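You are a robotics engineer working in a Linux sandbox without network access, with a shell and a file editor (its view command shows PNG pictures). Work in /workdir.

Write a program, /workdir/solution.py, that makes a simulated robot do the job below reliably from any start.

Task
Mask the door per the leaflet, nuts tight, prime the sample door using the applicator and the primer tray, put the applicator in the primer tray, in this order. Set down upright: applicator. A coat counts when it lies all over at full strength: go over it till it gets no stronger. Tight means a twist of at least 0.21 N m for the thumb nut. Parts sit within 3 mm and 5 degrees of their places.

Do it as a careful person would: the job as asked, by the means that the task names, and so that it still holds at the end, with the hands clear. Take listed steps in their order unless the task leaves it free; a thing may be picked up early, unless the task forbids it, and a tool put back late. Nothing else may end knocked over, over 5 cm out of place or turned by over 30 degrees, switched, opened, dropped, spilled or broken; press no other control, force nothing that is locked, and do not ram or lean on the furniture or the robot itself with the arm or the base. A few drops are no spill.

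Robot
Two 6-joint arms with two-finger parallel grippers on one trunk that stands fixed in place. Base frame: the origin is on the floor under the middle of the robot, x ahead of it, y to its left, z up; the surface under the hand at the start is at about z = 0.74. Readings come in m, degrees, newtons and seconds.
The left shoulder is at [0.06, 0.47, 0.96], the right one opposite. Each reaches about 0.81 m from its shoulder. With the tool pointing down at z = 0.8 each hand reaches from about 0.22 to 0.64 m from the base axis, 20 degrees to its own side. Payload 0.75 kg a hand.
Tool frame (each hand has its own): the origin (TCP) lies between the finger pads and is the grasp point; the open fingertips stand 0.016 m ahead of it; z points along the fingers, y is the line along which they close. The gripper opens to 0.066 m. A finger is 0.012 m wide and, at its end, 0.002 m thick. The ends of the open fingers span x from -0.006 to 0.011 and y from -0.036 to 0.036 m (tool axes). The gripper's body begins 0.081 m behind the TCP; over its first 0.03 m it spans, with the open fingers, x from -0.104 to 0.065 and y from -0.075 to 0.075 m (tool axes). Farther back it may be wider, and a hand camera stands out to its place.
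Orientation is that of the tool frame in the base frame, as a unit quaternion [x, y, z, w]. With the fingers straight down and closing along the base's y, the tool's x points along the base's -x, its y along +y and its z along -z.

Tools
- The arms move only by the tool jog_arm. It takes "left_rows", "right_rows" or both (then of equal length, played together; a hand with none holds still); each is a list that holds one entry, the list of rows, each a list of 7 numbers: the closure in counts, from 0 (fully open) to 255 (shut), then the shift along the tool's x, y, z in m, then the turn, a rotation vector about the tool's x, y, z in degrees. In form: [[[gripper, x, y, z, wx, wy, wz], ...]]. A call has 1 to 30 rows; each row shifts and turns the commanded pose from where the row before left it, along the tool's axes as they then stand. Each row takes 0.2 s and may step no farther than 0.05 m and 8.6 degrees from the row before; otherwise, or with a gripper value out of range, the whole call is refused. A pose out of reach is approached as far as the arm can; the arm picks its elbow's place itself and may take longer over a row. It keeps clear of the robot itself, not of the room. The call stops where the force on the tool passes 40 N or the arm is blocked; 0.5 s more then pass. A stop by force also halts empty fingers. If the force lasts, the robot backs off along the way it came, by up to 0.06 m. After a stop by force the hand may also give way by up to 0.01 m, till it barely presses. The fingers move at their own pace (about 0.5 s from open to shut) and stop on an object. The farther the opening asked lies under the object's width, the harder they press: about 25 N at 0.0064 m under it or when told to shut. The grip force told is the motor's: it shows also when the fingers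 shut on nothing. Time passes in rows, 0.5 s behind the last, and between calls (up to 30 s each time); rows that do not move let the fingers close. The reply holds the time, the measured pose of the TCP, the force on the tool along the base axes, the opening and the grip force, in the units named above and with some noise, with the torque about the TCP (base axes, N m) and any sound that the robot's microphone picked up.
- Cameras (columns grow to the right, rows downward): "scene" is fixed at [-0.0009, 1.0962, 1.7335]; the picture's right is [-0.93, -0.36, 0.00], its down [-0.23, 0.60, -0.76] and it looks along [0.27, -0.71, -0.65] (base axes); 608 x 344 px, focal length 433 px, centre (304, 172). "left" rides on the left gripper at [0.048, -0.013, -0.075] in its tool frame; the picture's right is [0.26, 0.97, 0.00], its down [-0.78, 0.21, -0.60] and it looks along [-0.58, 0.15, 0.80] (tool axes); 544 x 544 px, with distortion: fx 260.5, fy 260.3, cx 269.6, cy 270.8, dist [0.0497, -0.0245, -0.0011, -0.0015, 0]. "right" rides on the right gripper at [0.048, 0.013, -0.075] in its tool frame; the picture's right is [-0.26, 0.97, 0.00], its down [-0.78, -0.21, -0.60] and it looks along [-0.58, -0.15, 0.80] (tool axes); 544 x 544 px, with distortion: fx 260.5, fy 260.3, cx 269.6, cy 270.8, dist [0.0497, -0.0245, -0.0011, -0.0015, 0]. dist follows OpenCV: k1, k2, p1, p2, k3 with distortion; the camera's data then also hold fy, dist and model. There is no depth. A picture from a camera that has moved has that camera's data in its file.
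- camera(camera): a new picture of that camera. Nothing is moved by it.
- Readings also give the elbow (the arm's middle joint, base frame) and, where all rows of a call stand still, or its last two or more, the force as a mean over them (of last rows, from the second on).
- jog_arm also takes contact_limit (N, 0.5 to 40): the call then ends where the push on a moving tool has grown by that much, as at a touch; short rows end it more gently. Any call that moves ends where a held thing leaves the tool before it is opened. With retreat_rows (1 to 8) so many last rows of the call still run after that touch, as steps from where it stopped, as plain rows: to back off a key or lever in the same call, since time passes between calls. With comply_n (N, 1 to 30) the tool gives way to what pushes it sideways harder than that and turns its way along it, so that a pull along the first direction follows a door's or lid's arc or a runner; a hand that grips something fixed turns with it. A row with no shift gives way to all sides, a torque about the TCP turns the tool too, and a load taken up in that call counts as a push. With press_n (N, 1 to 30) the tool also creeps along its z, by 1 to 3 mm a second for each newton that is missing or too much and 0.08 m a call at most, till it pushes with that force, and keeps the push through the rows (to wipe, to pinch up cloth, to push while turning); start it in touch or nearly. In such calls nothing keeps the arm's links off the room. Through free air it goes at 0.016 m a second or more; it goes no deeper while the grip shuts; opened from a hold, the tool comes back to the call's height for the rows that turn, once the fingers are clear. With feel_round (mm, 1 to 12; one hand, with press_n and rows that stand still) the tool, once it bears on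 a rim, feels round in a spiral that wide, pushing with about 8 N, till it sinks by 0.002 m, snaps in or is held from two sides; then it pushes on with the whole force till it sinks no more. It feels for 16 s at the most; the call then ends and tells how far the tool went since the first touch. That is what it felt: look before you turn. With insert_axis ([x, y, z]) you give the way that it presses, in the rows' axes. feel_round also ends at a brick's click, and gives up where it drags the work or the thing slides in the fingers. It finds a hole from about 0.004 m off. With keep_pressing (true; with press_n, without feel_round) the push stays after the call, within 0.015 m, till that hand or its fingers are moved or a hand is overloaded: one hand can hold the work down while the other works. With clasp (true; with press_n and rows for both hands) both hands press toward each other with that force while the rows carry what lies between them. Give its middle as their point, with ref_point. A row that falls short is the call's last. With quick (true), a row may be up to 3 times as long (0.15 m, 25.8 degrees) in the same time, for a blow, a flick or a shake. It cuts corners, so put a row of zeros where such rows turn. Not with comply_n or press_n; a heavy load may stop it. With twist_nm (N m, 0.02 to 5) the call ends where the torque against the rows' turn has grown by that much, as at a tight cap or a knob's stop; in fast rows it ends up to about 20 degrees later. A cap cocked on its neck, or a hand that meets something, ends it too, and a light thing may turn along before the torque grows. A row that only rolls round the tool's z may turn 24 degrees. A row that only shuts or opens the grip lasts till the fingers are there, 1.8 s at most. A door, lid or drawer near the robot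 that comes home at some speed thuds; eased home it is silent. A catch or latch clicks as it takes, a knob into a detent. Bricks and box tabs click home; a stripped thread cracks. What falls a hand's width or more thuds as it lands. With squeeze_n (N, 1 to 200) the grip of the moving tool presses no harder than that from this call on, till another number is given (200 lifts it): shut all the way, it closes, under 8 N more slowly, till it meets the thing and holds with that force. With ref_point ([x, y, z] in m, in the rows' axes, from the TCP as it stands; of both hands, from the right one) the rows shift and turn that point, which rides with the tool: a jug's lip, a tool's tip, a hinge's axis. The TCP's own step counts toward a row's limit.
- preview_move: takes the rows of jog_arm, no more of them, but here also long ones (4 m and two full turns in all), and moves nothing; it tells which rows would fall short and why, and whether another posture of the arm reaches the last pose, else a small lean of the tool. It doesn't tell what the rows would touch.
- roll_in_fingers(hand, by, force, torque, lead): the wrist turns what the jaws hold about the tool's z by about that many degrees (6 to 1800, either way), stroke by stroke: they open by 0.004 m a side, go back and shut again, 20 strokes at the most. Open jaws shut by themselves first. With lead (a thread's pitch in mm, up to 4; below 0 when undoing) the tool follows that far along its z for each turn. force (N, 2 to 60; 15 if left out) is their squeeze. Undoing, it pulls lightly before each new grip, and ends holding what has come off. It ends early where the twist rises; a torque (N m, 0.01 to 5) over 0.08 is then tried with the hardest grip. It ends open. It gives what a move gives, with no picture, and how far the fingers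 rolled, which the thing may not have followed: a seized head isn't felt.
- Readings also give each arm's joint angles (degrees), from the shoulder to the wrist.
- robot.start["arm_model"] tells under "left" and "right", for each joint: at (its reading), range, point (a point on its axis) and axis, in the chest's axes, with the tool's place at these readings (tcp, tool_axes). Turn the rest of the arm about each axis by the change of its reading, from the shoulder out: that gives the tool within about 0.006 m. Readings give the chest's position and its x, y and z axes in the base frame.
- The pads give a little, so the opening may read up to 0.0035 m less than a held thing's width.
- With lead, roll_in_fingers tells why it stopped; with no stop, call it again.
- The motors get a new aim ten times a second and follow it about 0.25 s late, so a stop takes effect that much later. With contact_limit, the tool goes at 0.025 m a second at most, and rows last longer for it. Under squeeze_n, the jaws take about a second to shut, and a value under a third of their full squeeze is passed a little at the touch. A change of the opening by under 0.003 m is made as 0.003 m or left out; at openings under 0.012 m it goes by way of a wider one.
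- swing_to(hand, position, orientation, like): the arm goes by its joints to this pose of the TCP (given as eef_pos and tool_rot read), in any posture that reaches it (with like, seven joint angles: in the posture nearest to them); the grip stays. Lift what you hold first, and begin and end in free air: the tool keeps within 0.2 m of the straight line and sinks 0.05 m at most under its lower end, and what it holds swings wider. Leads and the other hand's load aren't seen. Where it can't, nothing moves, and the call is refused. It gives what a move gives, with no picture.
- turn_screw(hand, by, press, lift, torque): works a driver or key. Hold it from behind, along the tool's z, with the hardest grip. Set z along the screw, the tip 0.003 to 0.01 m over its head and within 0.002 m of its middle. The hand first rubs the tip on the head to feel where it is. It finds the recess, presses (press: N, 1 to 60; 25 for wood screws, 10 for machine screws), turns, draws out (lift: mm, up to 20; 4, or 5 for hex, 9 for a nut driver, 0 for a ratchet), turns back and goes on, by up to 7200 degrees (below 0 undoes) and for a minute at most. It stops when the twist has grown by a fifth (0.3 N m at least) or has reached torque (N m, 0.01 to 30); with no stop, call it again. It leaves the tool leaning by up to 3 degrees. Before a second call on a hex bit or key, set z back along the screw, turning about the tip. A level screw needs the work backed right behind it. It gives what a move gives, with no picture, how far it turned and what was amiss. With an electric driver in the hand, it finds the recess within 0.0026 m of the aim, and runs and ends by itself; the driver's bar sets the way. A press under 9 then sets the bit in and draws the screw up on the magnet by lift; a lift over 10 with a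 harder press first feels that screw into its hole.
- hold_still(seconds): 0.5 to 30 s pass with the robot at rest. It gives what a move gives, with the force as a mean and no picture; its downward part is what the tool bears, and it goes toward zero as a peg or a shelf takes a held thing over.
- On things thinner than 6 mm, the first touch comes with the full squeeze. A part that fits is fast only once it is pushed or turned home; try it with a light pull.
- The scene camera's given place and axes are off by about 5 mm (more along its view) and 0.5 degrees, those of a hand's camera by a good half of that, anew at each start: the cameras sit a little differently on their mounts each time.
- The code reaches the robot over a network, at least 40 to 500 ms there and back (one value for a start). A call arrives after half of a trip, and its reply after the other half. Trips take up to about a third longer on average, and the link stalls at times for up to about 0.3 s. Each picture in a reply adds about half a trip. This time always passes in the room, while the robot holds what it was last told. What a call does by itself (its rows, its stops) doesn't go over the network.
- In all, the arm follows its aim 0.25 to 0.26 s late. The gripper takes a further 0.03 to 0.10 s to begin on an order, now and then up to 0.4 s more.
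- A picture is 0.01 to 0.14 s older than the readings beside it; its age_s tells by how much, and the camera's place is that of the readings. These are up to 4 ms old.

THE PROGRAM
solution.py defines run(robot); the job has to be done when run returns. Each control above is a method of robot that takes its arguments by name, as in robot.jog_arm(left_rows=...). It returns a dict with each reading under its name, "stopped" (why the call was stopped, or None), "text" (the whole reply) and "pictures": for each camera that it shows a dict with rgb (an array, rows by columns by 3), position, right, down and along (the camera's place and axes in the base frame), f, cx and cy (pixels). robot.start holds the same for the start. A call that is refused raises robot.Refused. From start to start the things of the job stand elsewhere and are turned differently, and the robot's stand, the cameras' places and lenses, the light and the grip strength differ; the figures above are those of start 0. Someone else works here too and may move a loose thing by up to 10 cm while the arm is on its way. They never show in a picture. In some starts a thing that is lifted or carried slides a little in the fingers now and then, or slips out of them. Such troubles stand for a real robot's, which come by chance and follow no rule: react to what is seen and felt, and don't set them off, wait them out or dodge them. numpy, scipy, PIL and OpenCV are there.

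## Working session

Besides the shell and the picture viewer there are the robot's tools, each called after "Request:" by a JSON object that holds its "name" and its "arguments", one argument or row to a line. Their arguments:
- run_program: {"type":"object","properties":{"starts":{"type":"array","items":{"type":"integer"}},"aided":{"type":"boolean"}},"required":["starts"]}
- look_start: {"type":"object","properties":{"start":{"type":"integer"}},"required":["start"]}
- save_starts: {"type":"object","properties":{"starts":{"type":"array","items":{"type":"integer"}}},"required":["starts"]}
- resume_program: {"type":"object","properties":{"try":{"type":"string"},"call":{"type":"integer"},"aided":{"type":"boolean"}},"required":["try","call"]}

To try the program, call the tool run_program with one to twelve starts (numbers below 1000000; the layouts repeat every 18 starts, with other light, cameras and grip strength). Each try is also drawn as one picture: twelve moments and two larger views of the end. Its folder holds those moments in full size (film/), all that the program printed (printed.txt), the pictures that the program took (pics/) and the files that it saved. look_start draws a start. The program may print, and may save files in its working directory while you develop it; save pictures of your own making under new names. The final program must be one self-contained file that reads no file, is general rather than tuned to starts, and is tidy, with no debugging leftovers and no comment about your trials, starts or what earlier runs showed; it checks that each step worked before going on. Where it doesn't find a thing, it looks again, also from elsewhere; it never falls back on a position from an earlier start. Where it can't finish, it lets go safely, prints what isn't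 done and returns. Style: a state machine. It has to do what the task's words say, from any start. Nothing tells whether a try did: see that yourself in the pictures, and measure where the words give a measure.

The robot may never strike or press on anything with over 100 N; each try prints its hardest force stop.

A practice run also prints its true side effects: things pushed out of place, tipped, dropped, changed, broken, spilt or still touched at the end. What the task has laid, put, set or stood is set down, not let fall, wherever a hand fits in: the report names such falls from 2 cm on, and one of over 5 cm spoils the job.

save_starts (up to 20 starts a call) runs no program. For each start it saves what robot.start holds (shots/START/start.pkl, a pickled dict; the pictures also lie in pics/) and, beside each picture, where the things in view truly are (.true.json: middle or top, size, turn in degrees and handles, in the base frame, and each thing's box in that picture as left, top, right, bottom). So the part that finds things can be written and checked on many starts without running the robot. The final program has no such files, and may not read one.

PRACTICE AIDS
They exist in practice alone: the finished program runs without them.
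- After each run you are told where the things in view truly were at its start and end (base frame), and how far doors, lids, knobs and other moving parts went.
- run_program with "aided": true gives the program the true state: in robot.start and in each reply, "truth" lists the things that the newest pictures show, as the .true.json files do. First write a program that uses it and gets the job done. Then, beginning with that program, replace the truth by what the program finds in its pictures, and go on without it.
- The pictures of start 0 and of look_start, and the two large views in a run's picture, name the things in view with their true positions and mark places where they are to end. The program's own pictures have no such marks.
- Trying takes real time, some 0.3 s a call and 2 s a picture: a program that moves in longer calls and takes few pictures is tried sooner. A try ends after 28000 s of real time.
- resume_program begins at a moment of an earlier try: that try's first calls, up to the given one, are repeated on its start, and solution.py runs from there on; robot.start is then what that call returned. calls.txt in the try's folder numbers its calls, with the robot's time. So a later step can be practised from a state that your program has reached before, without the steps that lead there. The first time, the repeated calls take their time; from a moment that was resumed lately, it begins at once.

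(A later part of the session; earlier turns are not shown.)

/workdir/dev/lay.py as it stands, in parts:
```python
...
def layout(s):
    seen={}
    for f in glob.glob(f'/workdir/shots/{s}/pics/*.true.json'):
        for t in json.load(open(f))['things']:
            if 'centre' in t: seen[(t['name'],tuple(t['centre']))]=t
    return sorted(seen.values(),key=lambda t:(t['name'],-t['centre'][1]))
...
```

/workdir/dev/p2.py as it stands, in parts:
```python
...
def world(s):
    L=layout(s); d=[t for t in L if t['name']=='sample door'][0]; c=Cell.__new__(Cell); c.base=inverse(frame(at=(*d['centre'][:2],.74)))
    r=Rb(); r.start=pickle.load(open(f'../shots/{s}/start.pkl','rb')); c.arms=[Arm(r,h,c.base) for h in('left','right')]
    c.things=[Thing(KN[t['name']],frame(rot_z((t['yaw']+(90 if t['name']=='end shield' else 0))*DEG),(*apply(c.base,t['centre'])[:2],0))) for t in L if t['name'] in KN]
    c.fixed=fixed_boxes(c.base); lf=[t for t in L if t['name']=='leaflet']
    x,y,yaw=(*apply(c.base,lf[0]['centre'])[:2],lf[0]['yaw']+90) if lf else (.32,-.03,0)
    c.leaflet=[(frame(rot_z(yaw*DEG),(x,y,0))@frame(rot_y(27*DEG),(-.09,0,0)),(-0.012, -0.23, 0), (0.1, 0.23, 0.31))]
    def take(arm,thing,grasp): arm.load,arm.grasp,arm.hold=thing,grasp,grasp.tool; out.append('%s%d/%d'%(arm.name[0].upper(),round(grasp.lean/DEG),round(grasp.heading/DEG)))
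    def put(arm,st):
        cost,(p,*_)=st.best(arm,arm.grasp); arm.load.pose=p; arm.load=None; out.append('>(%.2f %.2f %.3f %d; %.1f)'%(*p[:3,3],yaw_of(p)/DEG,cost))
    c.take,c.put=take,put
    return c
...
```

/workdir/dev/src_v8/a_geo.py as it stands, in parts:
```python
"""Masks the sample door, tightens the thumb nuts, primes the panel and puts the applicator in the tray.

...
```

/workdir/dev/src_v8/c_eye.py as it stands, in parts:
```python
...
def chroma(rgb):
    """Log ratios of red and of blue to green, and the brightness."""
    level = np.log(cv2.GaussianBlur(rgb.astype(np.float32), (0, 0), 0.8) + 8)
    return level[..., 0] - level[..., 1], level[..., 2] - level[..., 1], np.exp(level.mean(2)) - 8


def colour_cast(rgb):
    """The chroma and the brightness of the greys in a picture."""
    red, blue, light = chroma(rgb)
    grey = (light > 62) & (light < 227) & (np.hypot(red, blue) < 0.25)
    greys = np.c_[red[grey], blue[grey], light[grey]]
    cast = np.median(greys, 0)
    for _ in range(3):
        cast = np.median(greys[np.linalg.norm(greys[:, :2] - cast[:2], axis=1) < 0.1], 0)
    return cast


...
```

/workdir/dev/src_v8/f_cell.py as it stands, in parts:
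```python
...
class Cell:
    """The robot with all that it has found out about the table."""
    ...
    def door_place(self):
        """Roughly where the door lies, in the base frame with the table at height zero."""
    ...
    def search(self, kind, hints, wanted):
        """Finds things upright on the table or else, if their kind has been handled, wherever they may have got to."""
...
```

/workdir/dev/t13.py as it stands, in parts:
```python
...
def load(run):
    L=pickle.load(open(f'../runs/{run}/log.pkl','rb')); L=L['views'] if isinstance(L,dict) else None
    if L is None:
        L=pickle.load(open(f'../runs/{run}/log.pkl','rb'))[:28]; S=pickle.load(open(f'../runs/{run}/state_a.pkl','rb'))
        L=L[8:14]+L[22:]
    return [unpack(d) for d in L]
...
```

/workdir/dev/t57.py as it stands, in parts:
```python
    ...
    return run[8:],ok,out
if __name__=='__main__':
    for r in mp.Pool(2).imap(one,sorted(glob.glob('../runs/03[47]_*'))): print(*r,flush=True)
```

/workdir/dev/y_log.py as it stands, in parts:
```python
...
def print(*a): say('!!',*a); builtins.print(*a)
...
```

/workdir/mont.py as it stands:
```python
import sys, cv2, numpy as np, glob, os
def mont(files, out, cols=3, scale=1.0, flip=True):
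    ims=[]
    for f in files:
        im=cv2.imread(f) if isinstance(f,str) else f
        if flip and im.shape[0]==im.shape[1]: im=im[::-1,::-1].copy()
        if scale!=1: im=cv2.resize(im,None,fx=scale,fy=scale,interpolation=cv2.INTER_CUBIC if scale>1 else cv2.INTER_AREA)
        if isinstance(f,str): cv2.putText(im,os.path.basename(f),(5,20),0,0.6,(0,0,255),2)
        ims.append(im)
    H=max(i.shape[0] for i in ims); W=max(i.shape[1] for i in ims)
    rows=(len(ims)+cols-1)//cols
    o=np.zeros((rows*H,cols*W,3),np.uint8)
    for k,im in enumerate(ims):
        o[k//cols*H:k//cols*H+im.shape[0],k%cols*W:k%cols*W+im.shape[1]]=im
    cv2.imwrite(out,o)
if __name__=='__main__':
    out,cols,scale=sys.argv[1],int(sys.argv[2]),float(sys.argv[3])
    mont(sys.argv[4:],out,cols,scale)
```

```bash
cd /workdir && for s in 142 144; do echo "=== $s"; grep -n -B14 -A14 '!! mount' runs/042_start$s/out.txt | cut -c1-190; done; echo === 148; grep -B14 -A24 '!! stow' runs/042_start148/out.txt | cut -c1-190
```

```text
=== 142
11-  71   check end shield [ 0.15  1.01 -1.02  0.09  0.07 -0.04] 154 0.99 0.99
12-  73   check end shield [-0.31 -0.03  0.09  0.21 -0.08 -0.05] 93 0.95 0.95
13-  77   hold [ 0.02 -0.89  5.88  0.11  0.08  0.16] True 47 0.94 -1.00 w 0.013 at [-15.68 176.77  23.44]
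14-  77   miss [ 0.05  0.2   5.99  0.15 -0.03  0.06] grip 29.8
15-  79   hold [-0.    0.04  0.2   0.   -0.02  0.02] True 48 0.98 -1.00 w 0.013 at [ -2.69 101.27  63.77]
16-  81   hold [-0.   -0.   -0.04 -0.    0.01 -0.  ] True 48 0.98 -1.00 w 0.013 at [-0.47 99.94 49.23]
17-  83   hold [-0.    0.   -0.02 -0.    0.05  0.05] True 48 0.94 -1.00 w 0.013 at [ -0.23 100.63  40.32]
18-  85   hold [-0.    0.04 -0.11 -0.   -0.08 -0.05] True 48 0.81 -1.00 w 0.013 at [ 0.76 99.73 29.83]
19-  85   release at [ 0.76 99.73 29.83]
20-  89   sits True [ 0.3   0.16  0.31  0.3  -0.11  0.28] 144 0.92 -1.00
21-  89 == MOUNT real 286 cpu 40 sim 224
22-  89 take end shield right lean 0 head 0 at [  30.54 -191.92    0.69] 6
23-  92   check end shield [ 0.07 -0.25 -0.52 -0.14 -0.13 -0.08] 155 1.00 1.00
24-  94   check end shield GONE 11 0.10 0.05
25:  94 !! mount: the end shield is not where it was
26-  94 == RECOVER real 299 cpu 40 sim 240
27-  96 == SURVEY real 303 cpu 40 sim 247
28- 121   locate side shield  12 cpu 4 -1 469 0 t0 n595 q0.90 | 31 283 0 t0 n777 q0.85
29- 121   locate end shield  6 cpu 2 50 -221 0 t0 n720 q0.93
30- 121   locate primer tray  11 cpu 2 105 -318 -1 t0 n878 q0.74
31- 121   locate applicator  3 cpu 1 -154 -187 0 t0 n239 q0.90
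32- 121   locate thumb nut  18 cpu 1 -6 -302 0 t0 n210 q0.94 | -46 -427 0 t0 n129 q0.94
33- 121 stock complete True side  -1 469 0 47 tilt 0 | side  31 283 0 4 tilt 0 | end s 50 -221 0 7 tilt 0 | prime 105 -318 -1 62 tilt 0 | appli -154 -187 0 153 tilt 0 | thumb -6 -302 0 0 til
34- 121 == MOUNT real 360 cpu 57 sim 287
35- 121 take end shield right lean 0 head 0 at [  50.74 -221.96   -0.12] 8
36- 124   check end shield [ 0.41 -0.16 -0.03 -0.    0.04 -0.07] 152 1.00 1.00
37- 126   check end shield [ 0.06 -0.09  0.18 -0.02 -0.04  0.02] 91 0.90 0.90
38- 130   hold [ 0.14  1.08 -0.08 -0.02 -0.07  0.15] True 51 0.98 -1.00 w 0.013 at [  48.63 -222.05   26.67]
39- 130   miss [ 1.57 -0.08  0.82  0.36 -0.03 -0.47] grip 29.4
40- 132   hold [ 0.    0.    0.01 -0.   -0.13  0.02] True 50 1.00 -1.00 w 0.013 at [   0.01 -100.22   64.27]
41- 134   hold [ 0.    0.02 -0.02 -0.   -0.02 -0.  ] True 49 0.92 -1.00 w 0.013 at [ -0.9  -98.89  50.05]
42- 137   hold [ 0.    0.02  0.03 -0.    0.06  0.01] True 50 0.94 -1.00 w 0.013 at [  -0.16 -100.04   40.78]
43- 139   hold [ 0.    0.01 -0.06  0.    0.19  0.02] True 50 0.81 -1.00 w 0.013 at [  0.22 -99.9   30.38]
44- 139   release at [  0.22 -99.9   30.38]
45- 143   sits True [ 0.14 -0.02  0.65  0.14 -0.22  0.59] 143 0.92 -1.00
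46- 143 == MOUNT real 420 cpu 59 sim 356
47- 143 take side shield left lean -35 head 180 at [ -1.35 469.95  -0.04] 47
48- 147   check side shield [-0.57 -0.    1.24 -0.01  0.16 -0.11] 155 0.97 0.97
49- 149   check side shield [-0.21  0.42 -0.21 -0.09  0.08 -0.02] 89 1.00 1.00
50- 153   hold [-0.55 -1.07  0.14  0.94  0.06  0.59] True 74 0.99 -1.00 w 0.013 at [ -4.76 472.05  29.29]
51- 153   miss [ 0.3  -0.23  1.   -0.93 -0.01 -0.23] grip 30.0
52- 154 STOP stopped in row 30 (left hand): the held thing left the tool; the commanded pose is now the measured one [[-0.7, -0.8, -0.6]]
53: 154 !! mount: the left arm was stopped: stopped in row 30 (left hand): the held thing left the tool; the commanded pose is now the measured one
54- 154 == RECOVER real 451 cpu 61 sim 392
55- 154 == SURVEY real 451 cpu 61 sim 392
56- 179   locate side shield  12 cpu 3 86 311 5 t1 n612 q0.60 | 28 278 0 t1 n607 q0.58
57- 179   locate side shield askew 46 cpu 13 86 311 5 t1 n615 q0.61 | 28 278 0 t1 n605 q0.58
58- 179   locate primer tray  11 cpu 1 105 -318 -2 t0 n485 q0.64
59- 179   locate applicator  3 cpu 0 -154 -186 0 t0 n169 q0.93
60- 179   locate thumb nut  18 cpu 1 -46 -427 0 t0 n84 q0.99 | -6 -302 0 t0 n162 q0.96 | 378 560 0 t0 n58 q0.27
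61- 179 stock complete True side  86 311 5 111 tilt 1 | side  28 278 0 5 tilt 1 | prime 105 -318 -2 62 tilt 0 | appli -154 -186 0 153 tilt 0 | thumb -46 -427 0 0 tilt 0 | thumb -6 -302 0 0 t
62- 179 == MOUNT real 520 cpu 91 sim 432
63- 179 take side shield left lean -21 head 180 at [ 86.67 311.49   5.17] 112
64- 182   check side shield [-0.52 -0.16  1.85 -0.26  0.44  0.05] 110 0.71 0.70
65- 184   check side shield [-0.3   0.46 -0.26 -0.06  0.36  0.  ] 68 0.63 0.63
66- 187   hold [-0.18 -2.12  0.3   0.24 -0.06  0.14] True 43 0.65 -1.00 w 0.013 at [ 84.07 310.94  35.15]
67- 187   miss [ 0.73 -0.75  2.76 -0.58 -0.05 -0.1 ] grip 29.9
=== 144
1-   0 == CALIBRATE real 0 cpu 1 sim 0
2-  69 == SURVEY real 196 cpu 24 sim 154
3-  69   locate side shield  10 cpu 3 -49 480 0 t0 n957 q0.87 | -7 289 -1 t0 n703 q0.84
4-  69   locate end shield  5 cpu 1 76 -218 0 t0 n842 q0.94 | 47 183 0 t0 n655 q0.87
5-  69   locate primer tray  10 cpu 2 -137 -263 0 t1 n637 q0.56
6-  69   locate applicator  3 cpu 0 -160 -28 1 t0 n310 q0.87
7-  69   locate thumb nut  16 cpu 1 27 -376 0 t0 n216 q0.92 | 113 -433 0 t0 n193 q0.89
8-  69 stock complete True side  -49 480 0 102 tilt 0 | side  -7 289 -1 1 tilt 0 | end s 76 -218 0 6 tilt 0 | end s 47 183 0 173 tilt 0 | prime -137 -263 0 86 tilt 1 | appli -160 -28 1 96 ti
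9-  69 == MOUNT real 242 cpu 39 sim 154
10-  69 take end shield left lean 21 head 0 at [ 47.5  183.4   -0.35] -6
11-  72   check end shield [ 1.02 -0.06 -0.    0.06  0.26  0.03] 136 0.93 0.93
12-  74   check end shield [ 0.02  3.3  -0.19 -0.    0.04  1.16] 46 0.51 0.48
13:  76 !! mount: the fingers have missed the end shield
14-  76 == RECOVER real 265 cpu 40 sim 186
15-  78 == SURVEY real 268 cpu 40 sim 192
16- 103   locate side shield  12 cpu 2 -7 289 0 t0 n677 q0.87 | -49 480 -1 t0 n328 q0.83
17- 103   locate end shield  7 cpu 1 76 -217 0 t0 n743 q0.94 | -8 191 0 t0 n726 q0.93
18- 103   locate primer tray  11 cpu 1 -137 -261 -4 t1 n377 q0.65
19- 103   locate applicator  4 cpu 0 -161 -28 2 t0 n172 q0.84
20- 103   locate thumb nut  18 cpu 1 113 -433 0 t0 n181 q0.91 | 28 -376 0 t0 n219 q0.91
21- 103 stock complete True side  -7 289 0 1 tilt 0 | side  -49 480 -1 102 tilt 0 | end s 76 -217 0 6 tilt 0 | end s -8 191 0 175 tilt 0 | prime -137 -261 -4 86 tilt 1 | appli -161 -28 2 97 
22- 103 == MOUNT real 317 cpu 52 sim 226
23- 103 take end shield left lean 14 head 0 at [ -8.63 191.32  -0.5 ] -5
24- 106   check end shield [ 0.05  0.12 -0.27  0.04  0.09 -0.13] 141 0.96 0.96
25- 108   check end shield [-0.22  0.16  0.19  0.01 -0.02 -0.04] 83 0.88 0.88
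26- 112   hold [-0.02 -0.44  0.01  0.02 -0.07  0.01] True 55 0.86 -1.00 w 0.013 at [ -8.49 190.2   28.76]
27- 112   miss [-1.2  -0.02 -1.03  0.37  0.03 -0.18] grip 32.5
=== 148
 433   hold [ 0.17 -0.06  0.03  0.12  0.47  0.  ] True 52 0.96 -1.00 w 0.023 at [-52.97 100.62 141.84]
 433   coat
 [[0.   0.   0.   0.04 0.07]
 [0.   0.   0.   0.   0.01]
 [0.   0.   0.   0.   0.02]
 [0.01 0.   0.   0.02 0.08]]
 433 == STOW real 1294 cpu 83 sim 1319
 435   hold [ 0.15  0.12 -0.32 -0.38  0.06 -0.12] True 46 0.87 -1.00 w 0.023 at [-21.06 -38.25  53.93]
 437   hold [-0.24  0.07  0.12 -0.05 -0.61  0.09] True 46 0.87 -1.00 w 0.023 at [-18.1  -40.49  39.04]
 437 set_down [-18. -38.  24.] -90
 438   release at [-17.25 -37.65  25.28]
 441   check applicator [-0.28  0.53  0.46 -0.09  0.64  0.44] 49 0.92 0.89
 441 take applicator right lean -42 head 0 at [-17.53 -37.12  24.46] -90
 445   check applicator GONE 0 0.00 0.00
 445 !! stow: the applicator is not where it was
 445 == RECOVER real 1322 cpu 85 sim 1355
 445 == SURVEY real 1322 cpu 85 sim 1355
 470   locate primer tray  11 cpu 2 14 -358 0 t1 n697 q0.62
 470   locate applicator  3 cpu 0 
 470   locate applicator askew 165 cpu 24 17 11 24 t1 n218 q0.99
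 470 stock complete True prime 14 -358 0 173 tilt 1 | appli 17 11 24 91 tilt 1
 470 == STOW real 1401 cpu 130 sim 1400
 470 take applicator left lean 7 head 0 at [17.99 11.46 24.45] -88
 472   check applicator [-0.62 -0.57 -0.79 -0.09  0.21  0.19] 62 0.89 0.88
 474   check applicator [-0.12 -0.14  0.49 -0.06  0.32 -0.08] 47 0.84 0.68
 479   hold [-0.08 -0.08 -0.26  0.52 -0.24  0.12] True 41 0.76 -1.00 w 0.023 at [16.02 11.71 50.58]
 479   miss [ 0.53 -0.31 -0.62  1.46 -0.18  0.38] grip 32.8
 481   hold [ 0.02 -0.05  0.19  0.    0.12  0.09] True 42 0.76 -1.00 w 0.023 at [ -6.85 -31.29  52.44]
 483   hold [-0.07  0.01 -0.05  0.05 -0.39  0.04] True 43 0.77 -1.00 w 0.023 at [ -5.49 -32.88  40.57]
 483 set_down [ -5.68 -32.02  24.  ] -120
 484   release at [ -5.16 -34.05  25.02]
 487   check applicator [-0.35  0.75  0.66  0.23  0.28  0.44] 56 0.79 0.78
 487 take applicator right lean 35 head 0 at [ -5.51 -33.3   24.66] 60
 491   check applicator [ 0.7   1.25 -0.54  0.08  0.09  0.18] 60 0.85 0.84
 493   check applicator [ 0.13 -0.64  0.59  0.01 -0.22 -0.3 ] 62 0.89 0.88
 497   hold [-0.09 -1.23 -0.01 -0.04 -0.26  0.06] True 56 0.97 -1.00 w 0.023 at [ -4.04 -32.95  52.73]
 497   miss [-0.93 -0.04  0.04  0.27  0.96  0.04] grip 32.5
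 499   hold [ 0.24  0.05  0.02 -0.06  0.11 -0.08] True 52 0.96 -1.00 w 0.023 at [  14.35 -359.46   52.06]
 501   hold [ 0.   -0.03 -0.05  0.1   0.02 -0.  ] True 53 0.96 -1.00 w 0.023 at [  13.9  -360.25   39.6 ]
```

```bash
cd /workdir && mkdir -p view && python mont.py view/a.png 4 0.7 runs/042_start139/pics/000_right.png runs/042_start139/pics/000_left.png $(ls runs/042_start139/pics/*_right.png | sed -n 2,11p); cat dev/util.py
```

```text
import sys,glob,pickle,time; sys.path.insert(0,'/workdir/src')
from d_arm import *
np.set_printoptions(precision=3,suppress=True,linewidth=170)
def mkview(rgb,pose,cast,tool=None,width=.066,name='left'):
    v=View(dict(rgb=rgb,f=260.5,fy=260.3,cx=269.6,cy=270.8),pose,cast)
    if tool is not None: v.blind|=grown(v.cover([apply(tool,s) for s in finger_solids(width)]),9)
    return v
def crop(v,centre,half,size=400,items=(),gamma=.7,label=''):
    c,d=v.project(np.array(centre)); h=half/d*v.focal[0]; k=size/(2*h)
    A=np.array([[-k,0,size/2+k*c[0]],[0,-k,size/2+k*c[1]]])
    im=cv2.warpAffine(v.rgb,A,(size,size),flags=cv2.INTER_CUBIC); im=(255*(im/255.)**gamma).astype(np.uint8)[:,:,::-1].copy()
    for P,col in items:
        px=v.project(P)[0] if P.shape[1]==3 else P
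        for p in px@A[:,:2].T+A[:,2]:
            if np.abs(p).max()<5000: cv2.circle(im,(int(p[0]*4),int(p[1]*4)),4,col,-1,cv2.LINE_AA,2)
    cv2.putText(im,label,(3,14),0,.45,(0,0,255)); return im
def grid(ps,cols,out='/workdir/view/a.png'):
    ps=list(ps)
    while len(ps)%cols: ps.append(np.full_like(ps[0],255))
    cv2.imwrite(out,np.vstack([np.hstack(ps[i:i+cols]) for i in range(0,len(ps),cols)]))
def unpack(d):
    if d['rgb'].ndim<3: d['rgb']=cv2.imdecode(d['rgb'],1)
    v=View(dict(rgb=d['rgb'],f=d['focal'][0],fy=d['focal'][1],cx=d['centre'][0],cy=d['centre'][1]),d['pose'],d['cast'])
    v.blind=np.unpackbits(d['blind'])[:544*544].reshape(544,544)>0; v.blind=grown(~grown(~v.blind,15),15)|(grown(d['rgb'].max(2)==0,7)&~grown(~grown(np.pad(np.zeros((500,500),bool),22,constant_values=True),3),1)); v.d=d; return v
```

View /workdir/view/a.png

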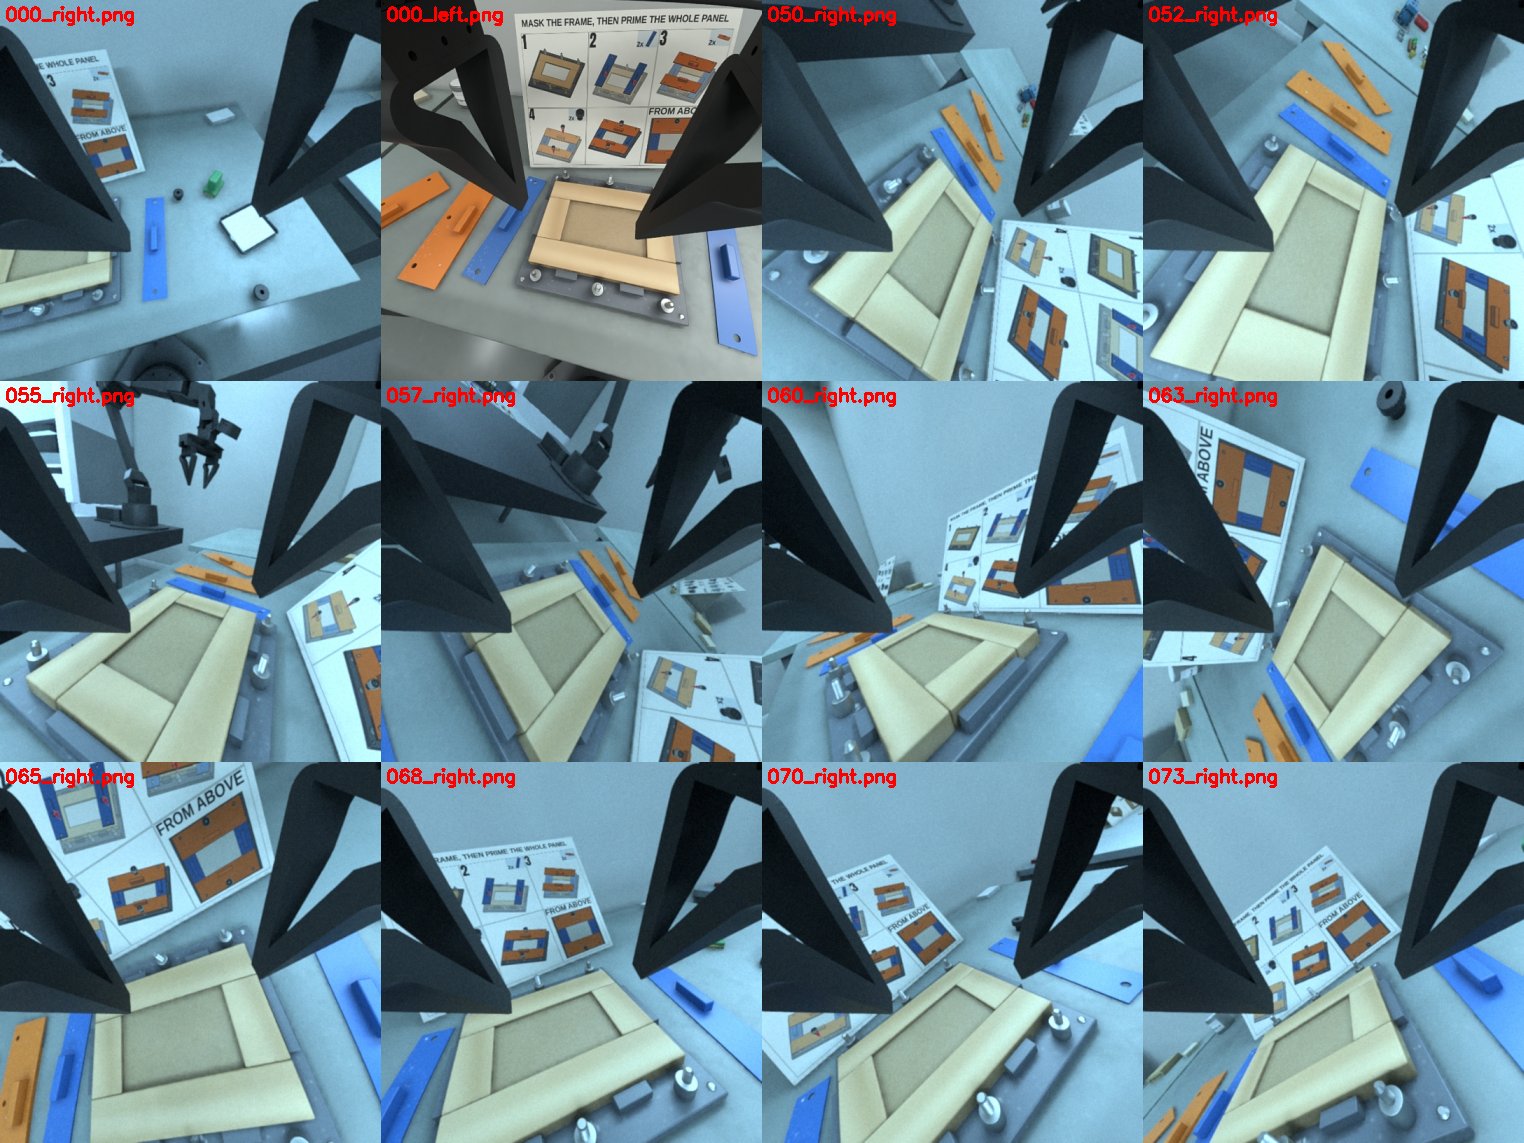

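```bash
cd /workdir/dev && cat > t58.py <<'E'
from util import *
import multiprocessing as mp
cv2.setNumThreads(1)
def mode_cast(rgb):
    red, blue, light = chroma(rgb)
    lit=(light>62)&(light<227)
    g=np.c_[red[lit],blue[lit],light[lit]]
    cast=np.median(g,0)
    for _ in range(3):
        cast=np.median(g[np.linalg.norm(g[:,:2]-cast[:2],axis=1)<0.1],0)
    return cast,(np.linalg.norm(g[:,:2]-cast[:2],axis=1)<0.1).mean()
seen={}
for f in sorted(glob.glob('../runs/*/pics/000_*.png'))+sorted(glob.glob('../shots/*/pics/*.png')):
    import re
    s=re.search(r'(?:start|shots/)(\d+)',f)[1]; cam=f.split('_')[-1][:-4]
    if 'runs' in f and '000_' not in f: continue
    seen.setdefault((int(s),cam),f)
rows=[]
for (s,cam),f in sorted(seen.items()):
    rgb=cv2.imread(f)[...,::-1]
    a=colour_cast(rgb); b,share=mode_cast(rgb)
    rows.append((s,cam,a,b,share))
pickle.dump((rows,seen),open('/tmp/casts.pkl','wb'))
print(len(rows))
for r in rows:
    if np.linalg.norm(r[2][:2]-r[3][:2])>0.02 or np.linalg.norm(r[3][:2])>0.24 or abs(r[2][2]-r[3][2])>8: print(*r)
for cam in ('left','right','scene'):
    B=np.array([r[3] for r in rows if r[1]==cam]); print(cam,len(B),B.min(0),B.max(0),B.mean(0),B.std(0), min(r[4] for r in rows if r[1]==cam))
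E
python t58.py
```

```text
342
139 right [ -0.138  -0.095 176.171] [ -0.322   0.126 153.539] 0.8988743336082607
left 114 [ -0.147  -0.11  114.504] [  0.073   0.074 185.302] [ -0.023  -0.029 153.122] [ 0.034  0.035 13.002] 0.5650395039981256
right 114 [ -0.322  -0.139 130.536] [  0.069   0.126 186.827] [ -0.029  -0.023 158.966] [ 0.043  0.039 12.646] 0.7639484762422705
scene 114 [ -0.101  -0.166 104.071] [  0.162   0.064 158.502] [ -0.004  -0.029 135.788] [ 0.042  0.037 11.469] 0.8664456471553891
```

```bash
cd /workdir && python - <<'E'
p='src/c_eye.py'; s=open(p).read()
old='''    grey = (light > 62) & (light < 227) & (np.hypot(red, blue) < 0.25)
    greys = np.c_[red[grey], blue[grey], light[grey]]
    cast = np.median(greys, 0)
    for _ in range(3):
        cast = np.median(greys[np.linalg.norm(greys[:, :2] - cast[:2], axis=1) < 0.1], 0)
    return cast
'''
new='''    lit = np.dstack([red, blue, light])[(light > 62) & (light < 227)]
    cast = np.median(lit, 0)
    for _ in range(3):
        cast = np.median(lit[np.linalg.norm(lit[:, :2] - cast[:2], axis=1) < 0.1], 0)
    return cast
'''
assert old in s
s=s.replace(old,new).replace('"""The chroma and the brightness of the greys in a picture."""','"""The chroma and the brightness of the greys that fill most of a picture of the room."""')
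open(p,'w').write(s)
E
ls shots | wc -l; ls shots; du -sh shots runs; df -h . | tail -1
```

```text
18
0
1
10
11
12
13
14
15
16
17
2
3
4
5
6
7
8
9
62M	shots
13G	runs
/dev/vda        252G   15G   67G  18% /
```

Request:
{"name": "save_starts", "arguments": {
  "starts": [1000,1001,1002,1003,1004,1005,1006,1007,1008,1009,1010,1011,1012,1013,1014,1015,1016,1017,1018,1019]
}}

```text
shots/1000: start.pkl, pics/000_scene.true.json, pics/000_right.true.json, pics/000_left.true.json
shots/1001: start.pkl, pics/000_scene.true.json, pics/000_right.true.json, pics/000_left.true.json
shots/1002: start.pkl, pics/000_scene.true.json, pics/000_right.true.json, pics/000_left.true.json
shots/1003: start.pkl, pics/000_scene.true.json, pics/000_right.true.json, pics/000_left.true.json
shots/1004: start.pkl, pics/000_scene.true.json, pics/000_right.true.json, pics/000_left.true.json
shots/1005: start.pkl, pics/000_scene.true.json, pics/000_right.true.json, pics/000_left.true.json
shots/1006: start.pkl, pics/000_scene.true.json, pics/000_right.true.json, pics/000_left.true.json
shots/1007: start.pkl, pics/000_scene.true.json, pics/000_right.true.json, pics/000_left.true.json
shots/1008: start.pkl, pics/000_scene.true.json, pics/000_right.true.json, pics/000_left.true.json
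shots/1009: start.pkl, pics/000_scene.true.json, pics/000_right.true.json, pics/000_left.true.json
shots/1010: start.pkl, pics/000_scene.true.json, pics/000_right.true.json, pics/000_left.true.json
shots/1011: start.pkl, pics/000_scene.true.json, pics/000_right.true.json, pics/000_left.true.json
shots/1012: start.pkl, pics/000_scene.true.json, pics/000_right.true.json, pics/000_left.true.json
shots/1013: start.pkl, pics/000_scene.true.json, pics/000_right.true.json, pics/000_left.true.json
shots/1014: start.pkl, pics/000_scene.true.json, pics/000_right.true.json, pics/000_left.true.json
shots/1015: start.pkl, pics/000_scene.true.json, pics/000_right.true.json, pics/000_left.true.json
shots/1016: start.pkl, pics/000_scene.true.json, pics/000_right.true.json, pics/000_left.true.json
shots/1017: start.pkl, pics/000_scene.true.json, pics/000_right.true.json, pics/000_left.true.json
shots/1018: start.pkl, pics/000_scene.true.json, pics/000_right.true.json, pics/000_left.true.json
shots/1019: start.pkl, pics/000_scene.true.json, pics/000_right.true.json, pics/000_left.true.json
```

Request:
{"name": "save_starts", "arguments": {
  "starts": [1020,1021,1022,1023,1024,1025,1026,1027,1028,1029,1030,1031,1032,1033,1034,1035,1036,1037,1038,1039]
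}}

```text
shots/1020: start.pkl, pics/000_scene.true.json, pics/000_right.true.json, pics/000_left.true.json
shots/1021: start.pkl, pics/000_scene.true.json, pics/000_right.true.json, pics/000_left.true.json
shots/1022: start.pkl, pics/000_scene.true.json, pics/000_right.true.json, pics/000_left.true.json
shots/1023: start.pkl, pics/000_scene.true.json, pics/000_right.true.json, pics/000_left.true.json
shots/1024: start.pkl, pics/000_scene.true.json, pics/000_right.true.json, pics/000_left.true.json
shots/1025: start.pkl, pics/000_scene.true.json, pics/000_right.true.json, pics/000_left.true.json
shots/1026: start.pkl, pics/000_scene.true.json, pics/000_right.true.json, pics/000_left.true.json
shots/1027: start.pkl, pics/000_scene.true.json, pics/000_right.true.json, pics/000_left.true.json
shots/1028: start.pkl, pics/000_scene.true.json, pics/000_right.true.json, pics/000_left.true.json
shots/1029: start.pkl, pics/000_scene.true.json, pics/000_right.true.json, pics/000_left.true.json
shots/1030: start.pkl, pics/000_scene.true.json, pics/000_right.true.json, pics/000_left.true.json
shots/1031: start.pkl, pics/000_scene.true.json, pics/000_right.true.json, pics/000_left.true.json
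shots/1032: start.pkl, pics/000_scene.true.json, pics/000_right.true.json, pics/000_left.true.json
shots/1033: start.pkl, pics/000_scene.true.json, pics/000_right.true.json, pics/000_left.true.json
shots/1034: start.pkl, pics/000_scene.true.json, pics/000_right.true.json, pics/000_left.true.json
shots/1035: start.pkl, pics/000_scene.true.json, pics/000_right.true.json, pics/000_left.true.json
shots/1036: start.pkl, pics/000_scene.true.json, pics/000_right.true.json, pics/000_left.true.json
shots/1037: start.pkl, pics/000_scene.true.json, pics/000_right.true.json, pics/000_left.true.json
shots/1038: start.pkl, pics/000_scene.true.json, pics/000_right.true.json, pics/000_left.true.json
shots/1039: start.pkl, pics/000_scene.true.json, pics/000_right.true.json, pics/000_left.true.json
```

Request:
{"name": "save_starts", "arguments": {
  "starts": [1040,1041,1042,1043,1044,1045,1046,1047,1048,1049,1050,1051,1052,1053,1054,1055,1056,1057,1058,1059]
}}

```text
shots/1040: start.pkl, pics/000_scene.true.json, pics/000_right.true.json, pics/000_left.true.json
shots/1041: start.pkl, pics/000_scene.true.json, pics/000_right.true.json, pics/000_left.true.json
shots/1042: start.pkl, pics/000_scene.true.json, pics/000_right.true.json, pics/000_left.true.json
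shots/1043: start.pkl, pics/000_scene.true.json, pics/000_right.true.json, pics/000_left.true.json
shots/1044: start.pkl, pics/000_scene.true.json, pics/000_right.true.json, pics/000_left.true.json
shots/1045: start.pkl, pics/000_scene.true.json, pics/000_right.true.json, pics/000_left.true.json
shots/1046: start.pkl, pics/000_scene.true.json, pics/000_right.true.json, pics/000_left.true.json
shots/1047: start.pkl, pics/000_scene.true.json, pics/000_right.true.json, pics/000_left.true.json
shots/1048: start.pkl, pics/000_scene.true.json, pics/000_right.true.json, pics/000_left.true.json
shots/1049: start.pkl, pics/000_scene.true.json, pics/000_right.true.json, pics/000_left.true.json
shots/1050: start.pkl, pics/000_scene.true.json, pics/000_right.true.json, pics/000_left.true.json
shots/1051: start.pkl, pics/000_scene.true.json, pics/000_right.true.json, pics/000_left.true.json
shots/1052: start.pkl, pics/000_scene.true.json, pics/000_right.true.json, pics/000_left.true.json
shots/1053: start.pkl, pics/000_scene.true.json, pics/000_right.true.json, pics/000_left.true.json
shots/1054: start.pkl, pics/000_scene.true.json, pics/000_right.true.json, pics/000_left.true.json
shots/1055: start.pkl, pics/000_scene.true.json, pics/000_right.true.json, pics/000_left.true.json
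shots/1056: start.pkl, pics/000_scene.true.json, pics/000_right.true.json, pics/000_left.true.json
shots/1057: start.pkl, pics/000_scene.true.json, pics/000_right.true.json, pics/000_left.true.json
shots/1058: start.pkl, pics/000_scene.true.json, pics/000_right.true.json, pics/000_left.true.json
shots/1059: start.pkl, pics/000_scene.true.json, pics/000_right.true.json, pics/000_left.true.json
```

Request:
{"name": "save_starts", "arguments": {
  "starts": [1060,1061,1062,1063,1064,1065,1066,1067,1068,1069,1070,1071,1072,1073,1074,1075,1076,1077,1078,1079]
}}

```text
shots/1060: start.pkl, pics/000_scene.true.json, pics/000_right.true.json, pics/000_left.true.json
shots/1061: start.pkl, pics/000_scene.true.json, pics/000_right.true.json, pics/000_left.true.json
shots/1062: start.pkl, pics/000_scene.true.json, pics/000_right.true.json, pics/000_left.true.json
shots/1063: start.pkl, pics/000_scene.true.json, pics/000_right.true.json, pics/000_left.true.json
shots/1064: start.pkl, pics/000_scene.true.json, pics/000_right.true.json, pics/000_left.true.json
shots/1065: start.pkl, pics/000_scene.true.json, pics/000_right.true.json, pics/000_left.true.json
shots/1066: start.pkl, pics/000_scene.true.json, pics/000_right.true.json, pics/000_left.true.json
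shots/1067: start.pkl, pics/000_scene.true.json, pics/000_right.true.json, pics/000_left.true.json
shots/1068: start.pkl, pics/000_scene.true.json, pics/000_right.true.json, pics/000_left.true.json
shots/1069: start.pkl, pics/000_scene.true.json, pics/000_right.true.json, pics/000_left.true.json
shots/1070: start.pkl, pics/000_scene.true.json, pics/000_right.true.json, pics/000_left.true.json
shots/1071: start.pkl, pics/000_scene.true.json, pics/000_right.true.json, pics/000_left.true.json
shots/1072: start.pkl, pics/000_scene.true.json, pics/000_right.true.json, pics/000_left.true.json
shots/1073: start.pkl, pics/000_scene.true.json, pics/000_right.true.json, pics/000_left.true.json
shots/1074: start.pkl, pics/000_scene.true.json, pics/000_right.true.json, pics/000_left.true.json
shots/1075: start.pkl, pics/000_scene.true.json, pics/000_right.true.json, pics/000_left.true.json
shots/1076: start.pkl, pics/000_scene.true.json, pics/000_right.true.json, pics/000_left.true.json
shots/1077: start.pkl, pics/000_scene.true.json, pics/000_right.true.json, pics/000_left.true.json
shots/1078: start.pkl, pics/000_scene.true.json, pics/000_right.true.json, pics/000_left.true.json
shots/1079: start.pkl, pics/000_scene.true.json, pics/000_right.true.json, pics/000_left.true.json
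```

Request:
{"name": "save_starts", "arguments": {
  "starts": [1080,1081,1082,1083,1084,1085,1086,1087,1088,1089,1090,1091,1092,1093,1094,1095,1096,1097,1098,1099]
}}

```text
shots/1080: start.pkl, pics/000_scene.true.json, pics/000_right.true.json, pics/000_left.true.json
shots/1081: start.pkl, pics/000_scene.true.json, pics/000_right.true.json, pics/000_left.true.json
shots/1082: start.pkl, pics/000_scene.true.json, pics/000_right.true.json, pics/000_left.true.json
shots/1083: start.pkl, pics/000_scene.true.json, pics/000_right.true.json, pics/000_left.true.json
shots/1084: start.pkl, pics/000_scene.true.json, pics/000_right.true.json, pics/000_left.true.json
shots/1085: start.pkl, pics/000_scene.true.json, pics/000_right.true.json, pics/000_left.true.json
shots/1086: start.pkl, pics/000_scene.true.json, pics/000_right.true.json, pics/000_left.true.json
shots/1087: start.pkl, pics/000_scene.true.json, pics/000_right.true.json, pics/000_left.true.json
shots/1088: start.pkl, pics/000_scene.true.json, pics/000_right.true.json, pics/000_left.true.json
shots/1089: start.pkl, pics/000_scene.true.json, pics/000_right.true.json, pics/000_left.true.json
shots/1090: start.pkl, pics/000_scene.true.json, pics/000_right.true.json, pics/000_left.true.json
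shots/1091: start.pkl, pics/000_scene.true.json, pics/000_right.true.json, pics/000_left.true.json
shots/1092: start.pkl, pics/000_scene.true.json, pics/000_right.true.json, pics/000_left.true.json
shots/1093: start.pkl, pics/000_scene.true.json, pics/000_right.true.json, pics/000_left.true.json
shots/1094: start.pkl, pics/000_scene.true.json, pics/000_right.true.json, pics/000_left.true.json
shots/1095: start.pkl, pics/000_scene.true.json, pics/000_right.true.json, pics/000_left.true.json
shots/1096: start.pkl, pics/000_scene.true.json, pics/000_right.true.json, pics/000_left.true.json
shots/1097: start.pkl, pics/000_scene.true.json, pics/000_right.true.json, pics/000_left.true.json
shots/1098: start.pkl, pics/000_scene.true.json, pics/000_right.true.json, pics/000_left.true.json
shots/1099: start.pkl, pics/000_scene.true.json, pics/000_right.true.json, pics/000_left.true.json
```

Request:
{"name": "save_starts", "arguments": {
  "starts": [1100,1101,1102,1103,1104,1105,1106,1107,1108,1109,1110,1111,1112,1113,1114,1115,1116,1117,1118,1119]
}}

```text
shots/1100: start.pkl, pics/000_scene.true.json, pics/000_right.true.json, pics/000_left.true.json
shots/1101: start.pkl, pics/000_scene.true.json, pics/000_right.true.json, pics/000_left.true.json
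shots/1102: start.pkl, pics/000_scene.true.json, pics/000_right.true.json, pics/000_left.true.json
shots/1103: start.pkl, pics/000_scene.true.json, pics/000_right.true.json, pics/000_left.true.json
shots/1104: start.pkl, pics/000_scene.true.json, pics/000_right.true.json, pics/000_left.true.json
shots/1105: start.pkl, pics/000_scene.true.json, pics/000_right.true.json, pics/000_left.true.json
shots/1106: start.pkl, pics/000_scene.true.json, pics/000_right.true.json, pics/000_left.true.json
shots/1107: start.pkl, pics/000_scene.true.json, pics/000_right.true.json, pics/000_left.true.json
shots/1108: start.pkl, pics/000_scene.true.json, pics/000_right.true.json, pics/000_left.true.json
shots/1109: start.pkl, pics/000_scene.true.json, pics/000_right.true.json, pics/000_left.true.json
shots/1110: start.pkl, pics/000_scene.true.json, pics/000_right.true.json, pics/000_left.true.json
shots/1111: start.pkl, pics/000_scene.true.json, pics/000_right.true.json, pics/000_left.true.json
shots/1112: start.pkl, pics/000_scene.true.json, pics/000_right.true.json, pics/000_left.true.json
shots/1113: start.pkl, pics/000_scene.true.json, pics/000_right.true.json, pics/000_left.true.json
shots/1114: start.pkl, pics/000_scene.true.json, pics/000_right.true.json, pics/000_left.true.json
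shots/1115: start.pkl, pics/000_scene.true.json, pics/000_right.true.json, pics/000_left.true.json
shots/1116: start.pkl, pics/000_scene.true.json, pics/000_right.true.json, pics/000_left.true.json
shots/1117: start.pkl, pics/000_scene.true.json, pics/000_right.true.json, pics/000_left.true.json
shots/1118: start.pkl, pics/000_scene.true.json, pics/000_right.true.json, pics/000_left.true.json
shots/1119: start.pkl, pics/000_scene.true.json, pics/000_right.true.json, pics/000_left.true.json
```

Request:
{"name": "save_starts", "arguments": {
  "starts": [1120,1121,1122,1123,1124,1125,1126,1127,1128,1129,1130,1131,1132,1133,1134,1135,1136,1137,1138,1139]
}}

```text
shots/1120: start.pkl, pics/000_scene.true.json, pics/000_right.true.json, pics/000_left.true.json
shots/1121: start.pkl, pics/000_scene.true.json, pics/000_right.true.json, pics/000_left.true.json
shots/1122: start.pkl, pics/000_scene.true.json, pics/000_right.true.json, pics/000_left.true.json
shots/1123: start.pkl, pics/000_scene.true.json, pics/000_right.true.json, pics/000_left.true.json
shots/1124: start.pkl, pics/000_scene.true.json, pics/000_right.true.json, pics/000_left.true.json
shots/1125: start.pkl, pics/000_scene.true.json, pics/000_right.true.json, pics/000_left.true.json
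shots/1126: start.pkl, pics/000_scene.true.json, pics/000_right.true.json, pics/000_left.true.json
shots/1127: start.pkl, pics/000_scene.true.json, pics/000_right.true.json, pics/000_left.true.json
shots/1128: start.pkl, pics/000_scene.true.json, pics/000_right.true.json, pics/000_left.true.json
shots/1129: start.pkl, pics/000_scene.true.json, pics/000_right.true.json, pics/000_left.true.json
shots/1130: start.pkl, pics/000_scene.true.json, pics/000_right.true.json, pics/000_left.true.json
shots/1131: start.pkl, pics/000_scene.true.json, pics/000_right.true.json, pics/000_left.true.json
shots/1132: start.pkl, pics/000_scene.true.json, pics/000_right.true.json, pics/000_left.true.json
shots/1133: start.pkl, pics/000_scene.true.json, pics/000_right.true.json, pics/000_left.true.json
shots/1134: start.pkl, pics/000_scene.true.json, pics/000_right.true.json, pics/000_left.true.json
shots/1135: start.pkl, pics/000_scene.true.json, pics/000_right.true.json, pics/000_left.true.json
shots/1136: start.pkl, pics/000_scene.true.json, pics/000_right.true.json, pics/000_left.true.json
shots/1137: start.pkl, pics/000_scene.true.json, pics/000_right.true.json, pics/000_left.true.json
shots/1138: start.pkl, pics/000_scene.true.json, pics/000_right.true.json, pics/000_left.true.json
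shots/1139: start.pkl, pics/000_scene.true.json, pics/000_right.true.json, pics/000_left.true.json
```

Request:
{"name": "save_starts", "arguments": {
  "starts": [1140,1141,1142,1143,1144,1145,1146,1147,1148,1149,1150,1151,1152,1153,1154,1155,1156,1157,1158,1159]
}}

```text
shots/1140: start.pkl, pics/000_scene.true.json, pics/000_right.true.json, pics/000_left.true.json
shots/1141: start.pkl, pics/000_scene.true.json, pics/000_right.true.json, pics/000_left.true.json
shots/1142: start.pkl, pics/000_scene.true.json, pics/000_right.true.json, pics/000_left.true.json
shots/1143: start.pkl, pics/000_scene.true.json, pics/000_right.true.json, pics/000_left.true.json
shots/1144: start.pkl, pics/000_scene.true.json, pics/000_right.true.json, pics/000_left.true.json
shots/1145: start.pkl, pics/000_scene.true.json, pics/000_right.true.json, pics/000_left.true.json
shots/1146: start.pkl, pics/000_scene.true.json, pics/000_right.true.json, pics/000_left.true.json
shots/1147: start.pkl, pics/000_scene.true.json, pics/000_right.true.json, pics/000_left.true.json
shots/1148: start.pkl, pics/000_scene.true.json, pics/000_right.true.json, pics/000_left.true.json
shots/1149: start.pkl, pics/000_scene.true.json, pics/000_right.true.json, pics/000_left.true.json
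shots/1150: start.pkl, pics/000_scene.true.json, pics/000_right.true.json, pics/000_left.true.json
shots/1151: start.pkl, pics/000_scene.true.json, pics/000_right.true.json, pics/000_left.true.json
shots/1152: start.pkl, pics/000_scene.true.json, pics/000_right.true.json, pics/000_left.true.json
shots/1153: start.pkl, pics/000_scene.true.json, pics/000_right.true.json, pics/000_left.true.json
shots/1154: start.pkl, pics/000_scene.true.json, pics/000_right.true.json, pics/000_left.true.json
shots/1155: start.pkl, pics/000_scene.true.json, pics/000_right.true.json, pics/000_left.true.json
shots/1156: start.pkl, pics/000_scene.true.json, pics/000_right.true.json, pics/000_left.true.json
shots/1157: start.pkl, pics/000_scene.true.json, pics/000_right.true.json, pics/000_left.true.json
shots/1158: start.pkl, pics/000_scene.true.json, pics/000_right.true.json, pics/000_left.true.json
shots/1159: start.pkl, pics/000_scene.true.json, pics/000_right.true.json, pics/000_left.true.json
```

```bash
cd /workdir/dev && cat > t59.py <<'E'
from util import *
from g_job import *
import re,json,multiprocessing as mp
cv2.setNumThreads(1)
seen={}
for f in sorted(glob.glob('../runs/*/pics/000_*.png'))+sorted(glob.glob('../shots/*/pics/000*.png')):
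    s=re.search(r'(?:start|shots/)(\d+)',f)[1]; cam=f.split('_')[-1][:-4]
    if cam in('left','right','scene'): seen.setdefault((int(s),cam),f)
rows=[]
for (s,cam),f in sorted(seen.items()):
    rgb=cv2.imread(f)[...,::-1]; c=colour_cast(rgb); g=rgb.astype(np.float32).mean(2)
    hp=g-cv2.GaussianBlur(g,(0,0),1.5); noise=np.median(np.abs(hp))
    gr=np.hypot(cv2.Sobel(g,-1,1,0),cv2.Sobel(g,-1,0,1)); g2=cv2.GaussianBlur(g,(0,0),2); gr2=np.hypot(cv2.Sobel(g2,-1,1,0),cv2.Sobel(g2,-1,0,1))
    sharp=np.percentile(gr,99)/np.percentile(gr2,99)
    red,blue,light=chroma(rgb); sat=np.percentile((red-blue-c[0]+c[1])[light>50],99.7)
    rows.append((s,cam,*c,noise,sharp,np.percentile(g,3),sat))
pickle.dump((rows,seen),open('/tmp/casts.pkl','wb'))
names='red blue light noise sharp black sat'.split()
for cam in ('left','right','scene'):
    R=[r for r in rows if r[1]==cam]; B=np.array([r[2:] for r in R]); print(cam,len(B))
    for k,n in enumerate(names):
        o=np.argsort(B[:,k]); print('  ',n,'med %.2f'%np.median(B[:,k]),'low',' '.join('%d:%.2f'%(R[i][0],B[i,k]) for i in o[:5]),'| high',' '.join('%d:%.2f'%(R[i][0],B[i,k]) for i in o[-5:]))
E
python t59.py
```

```text
left 274
   red med -0.02 low 1036:-0.18 10:-0.15 1011:-0.11 1073:-0.11 1055:-0.10 | high 1112:0.05 1042:0.05 7:0.05 112:0.07 123:0.07
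   blue med -0.03 low 63:-0.11 1026:-0.11 1017:-0.10 7:-0.10 104:-0.10 | high 1036:0.03 125:0.04 1041:0.04 149:0.05 10:0.07
   light med 153.02 low 89:114.50 1095:122.11 1114:123.98 1105:124.37 1039:125.25 | high 69:178.57 1013:178.77 1125:179.74 15:185.30 1067:187.70
   noise med 1.01 low 101:0.57 1027:0.57 1076:0.58 61:0.59 1073:0.60 | high 111:1.85 118:1.86 1134:1.87 1014:1.87 49:1.88
   sharp med 2.32 low 119:1.69 53:1.75 1072:1.80 144:1.81 1123:1.81 | high 1144:3.04 1132:3.06 77:3.06 1092:3.10 1018:3.11
   black med 24.00 low 1039:16.00 57:16.00 89:16.33 103:16.33 1105:16.67 | high 1125:32.33 1148:33.00 107:33.00 1067:34.33 69:35.33
   sat med 1.27 low 1052:1.10 122:1.11 1148:1.12 1085:1.14 1067:1.15 | high 1149:1.46 1095:1.46 1014:1.46 1122:1.49 1059:1.50
right 274
   red med -0.03 low 139:-0.32 1056:-0.18 1025:-0.15 1060:-0.10 1005:-0.10 | high 83:0.05 1051:0.05 113:0.06 147:0.07 1107:0.07
   blue med -0.03 low 147:-0.14 113:-0.12 63:-0.10 136:-0.08 129:-0.08 | high 107:0.05 1:0.06 1005:0.06 1056:0.06 139:0.13
   light med 159.34 low 134:130.54 1089:132.85 64:133.16 1039:134.19 11:135.46 | high 63:186.35 142:186.43 83:186.83 1156:187.41 1102:189.50
   noise med 0.85 low 1029:0.48 1018:0.52 1129:0.52 1036:0.54 1137:0.55 | high 1084:1.77 1124:1.78 1113:1.81 1130:1.82 122:1.87
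   sharp med 2.17 low 100:1.69 1075:1.71 1026:1.71 1042:1.71 1:1.72 | high 1004:2.69 1131:2.70 1120:2.71 123:2.73 1089:2.73
   black med 22.00 low 11:15.67 20:15.67 1065:16.00 1089:16.00 147:16.33 | high 1153:30.33 1071:30.33 1021:30.33 83:31.33 142:32.00
   sat med 1.08 low 69:0.13 2:0.46 114:0.46 1042:0.47 1075:0.47 | high 143:1.15 63:1.15 1095:1.15 1017:1.16 120:1.16
scene 274
   red med -0.01 low 1153:-0.19 1050:-0.13 1074:-0.12 13:-0.10 1011:-0.10 | high 1057:0.09 107:0.10 1123:0.11 7:0.15 118:0.16
   blue med -0.03 low 7:-0.17 118:-0.13 1057:-0.13 147:-0.12 1123:-0.11 | high 1082:0.04 1074:0.05 1087:0.05 13:0.06 1153:0.09
   light med 135.20 low 105:104.07 1030:110.26 1059:110.68 1049:111.03 131:111.05 | high 1121:160.80 1159:161.46 1070:162.27 1076:163.34 1033:165.97
   noise med 1.12 low 88:0.58 1059:0.59 5:0.62 147:0.62 74:0.63 | high 122:1.95 2:1.98 1112:1.99 15:1.99 1084:2.01
   sharp med 2.88 low 37:2.40 69:2.41 63:2.45 1048:2.46 1107:2.47 | high 83:3.37 53:3.38 1072:3.38 1130:3.39 1008:3.39
   black med 40.33 low 1151:23.33 1:24.67 1004:24.67 12:24.67 110:25.00 | high 1107:60.67 1153:61.33 74:62.33 1015:62.33 1148:63.00
   sat med 1.13 low 14:0.69 1098:0.70 144:0.70 140:0.73 108:0.74 | high 124:1.28 84:1.28 109:1.29 1031:1.29 1024:1.31
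```

```bash
cd /workdir && dev/mk2.sh src/[a-g]_*.py dev/y_log.py; cd dev; cat > t60.py <<'E'
from util import *
from g_job import *
import json,multiprocessing as mp
cv2.setNumThreads(1)
class R: pass
def one(d):
    r=R(); r.start=pickle.load(open(d+'/start.pkl','rb')); c=Cell.__new__(Cell); c.robot=r
    T=[t for f in glob.glob(d+'/pics/*.true.json') for t in (lambda j:j if isinstance(j,list) else j.get('things',j))(json.load(open(f)))]
    try: p=c.door_place()
    except Exception as e: return d,repr(e)
    t=[t for t in T if t['name']=='sample door'][0]
    return d,np.round((p[:2]-t['middle'][:2])*1000)
if __name__=='__main__':
    out=[]
    for d,e in mp.Pool(2).imap(one,sorted(glob.glob('../shots/1???'))):
        if isinstance(e,str): print(d,e)
        else: out.append(e)
    out=np.array(out); print(len(out),out.min(0),out.max(0),out.std(0))
E
timeout 500 python t60.py
```

```text
multiprocessing.pool.RemoteTraceback: 
"""
Traceback (most recent call last):
  File "/workdir/dev/t60.py", line 12, in one
    return d,np.round((p[:2]-t['middle'][:2])*1000)
                             ~^^^^^^^^^^
KeyError: 'middle'
"""

The above exception was the direct cause of the following exception:

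Traceback (most recent call last):
  File "/workdir/dev/t60.py", line 15, in <module>
    for d,e in mp.Pool(2).imap(one,sorted(glob.glob('../shots/1???'))):
               ~~~~~~~~~~~~~~~^^^^^^^^^^^^^^^^^^^^^^^^^^^^^^^^^^^^^^^^
KeyError: 'middle'
```

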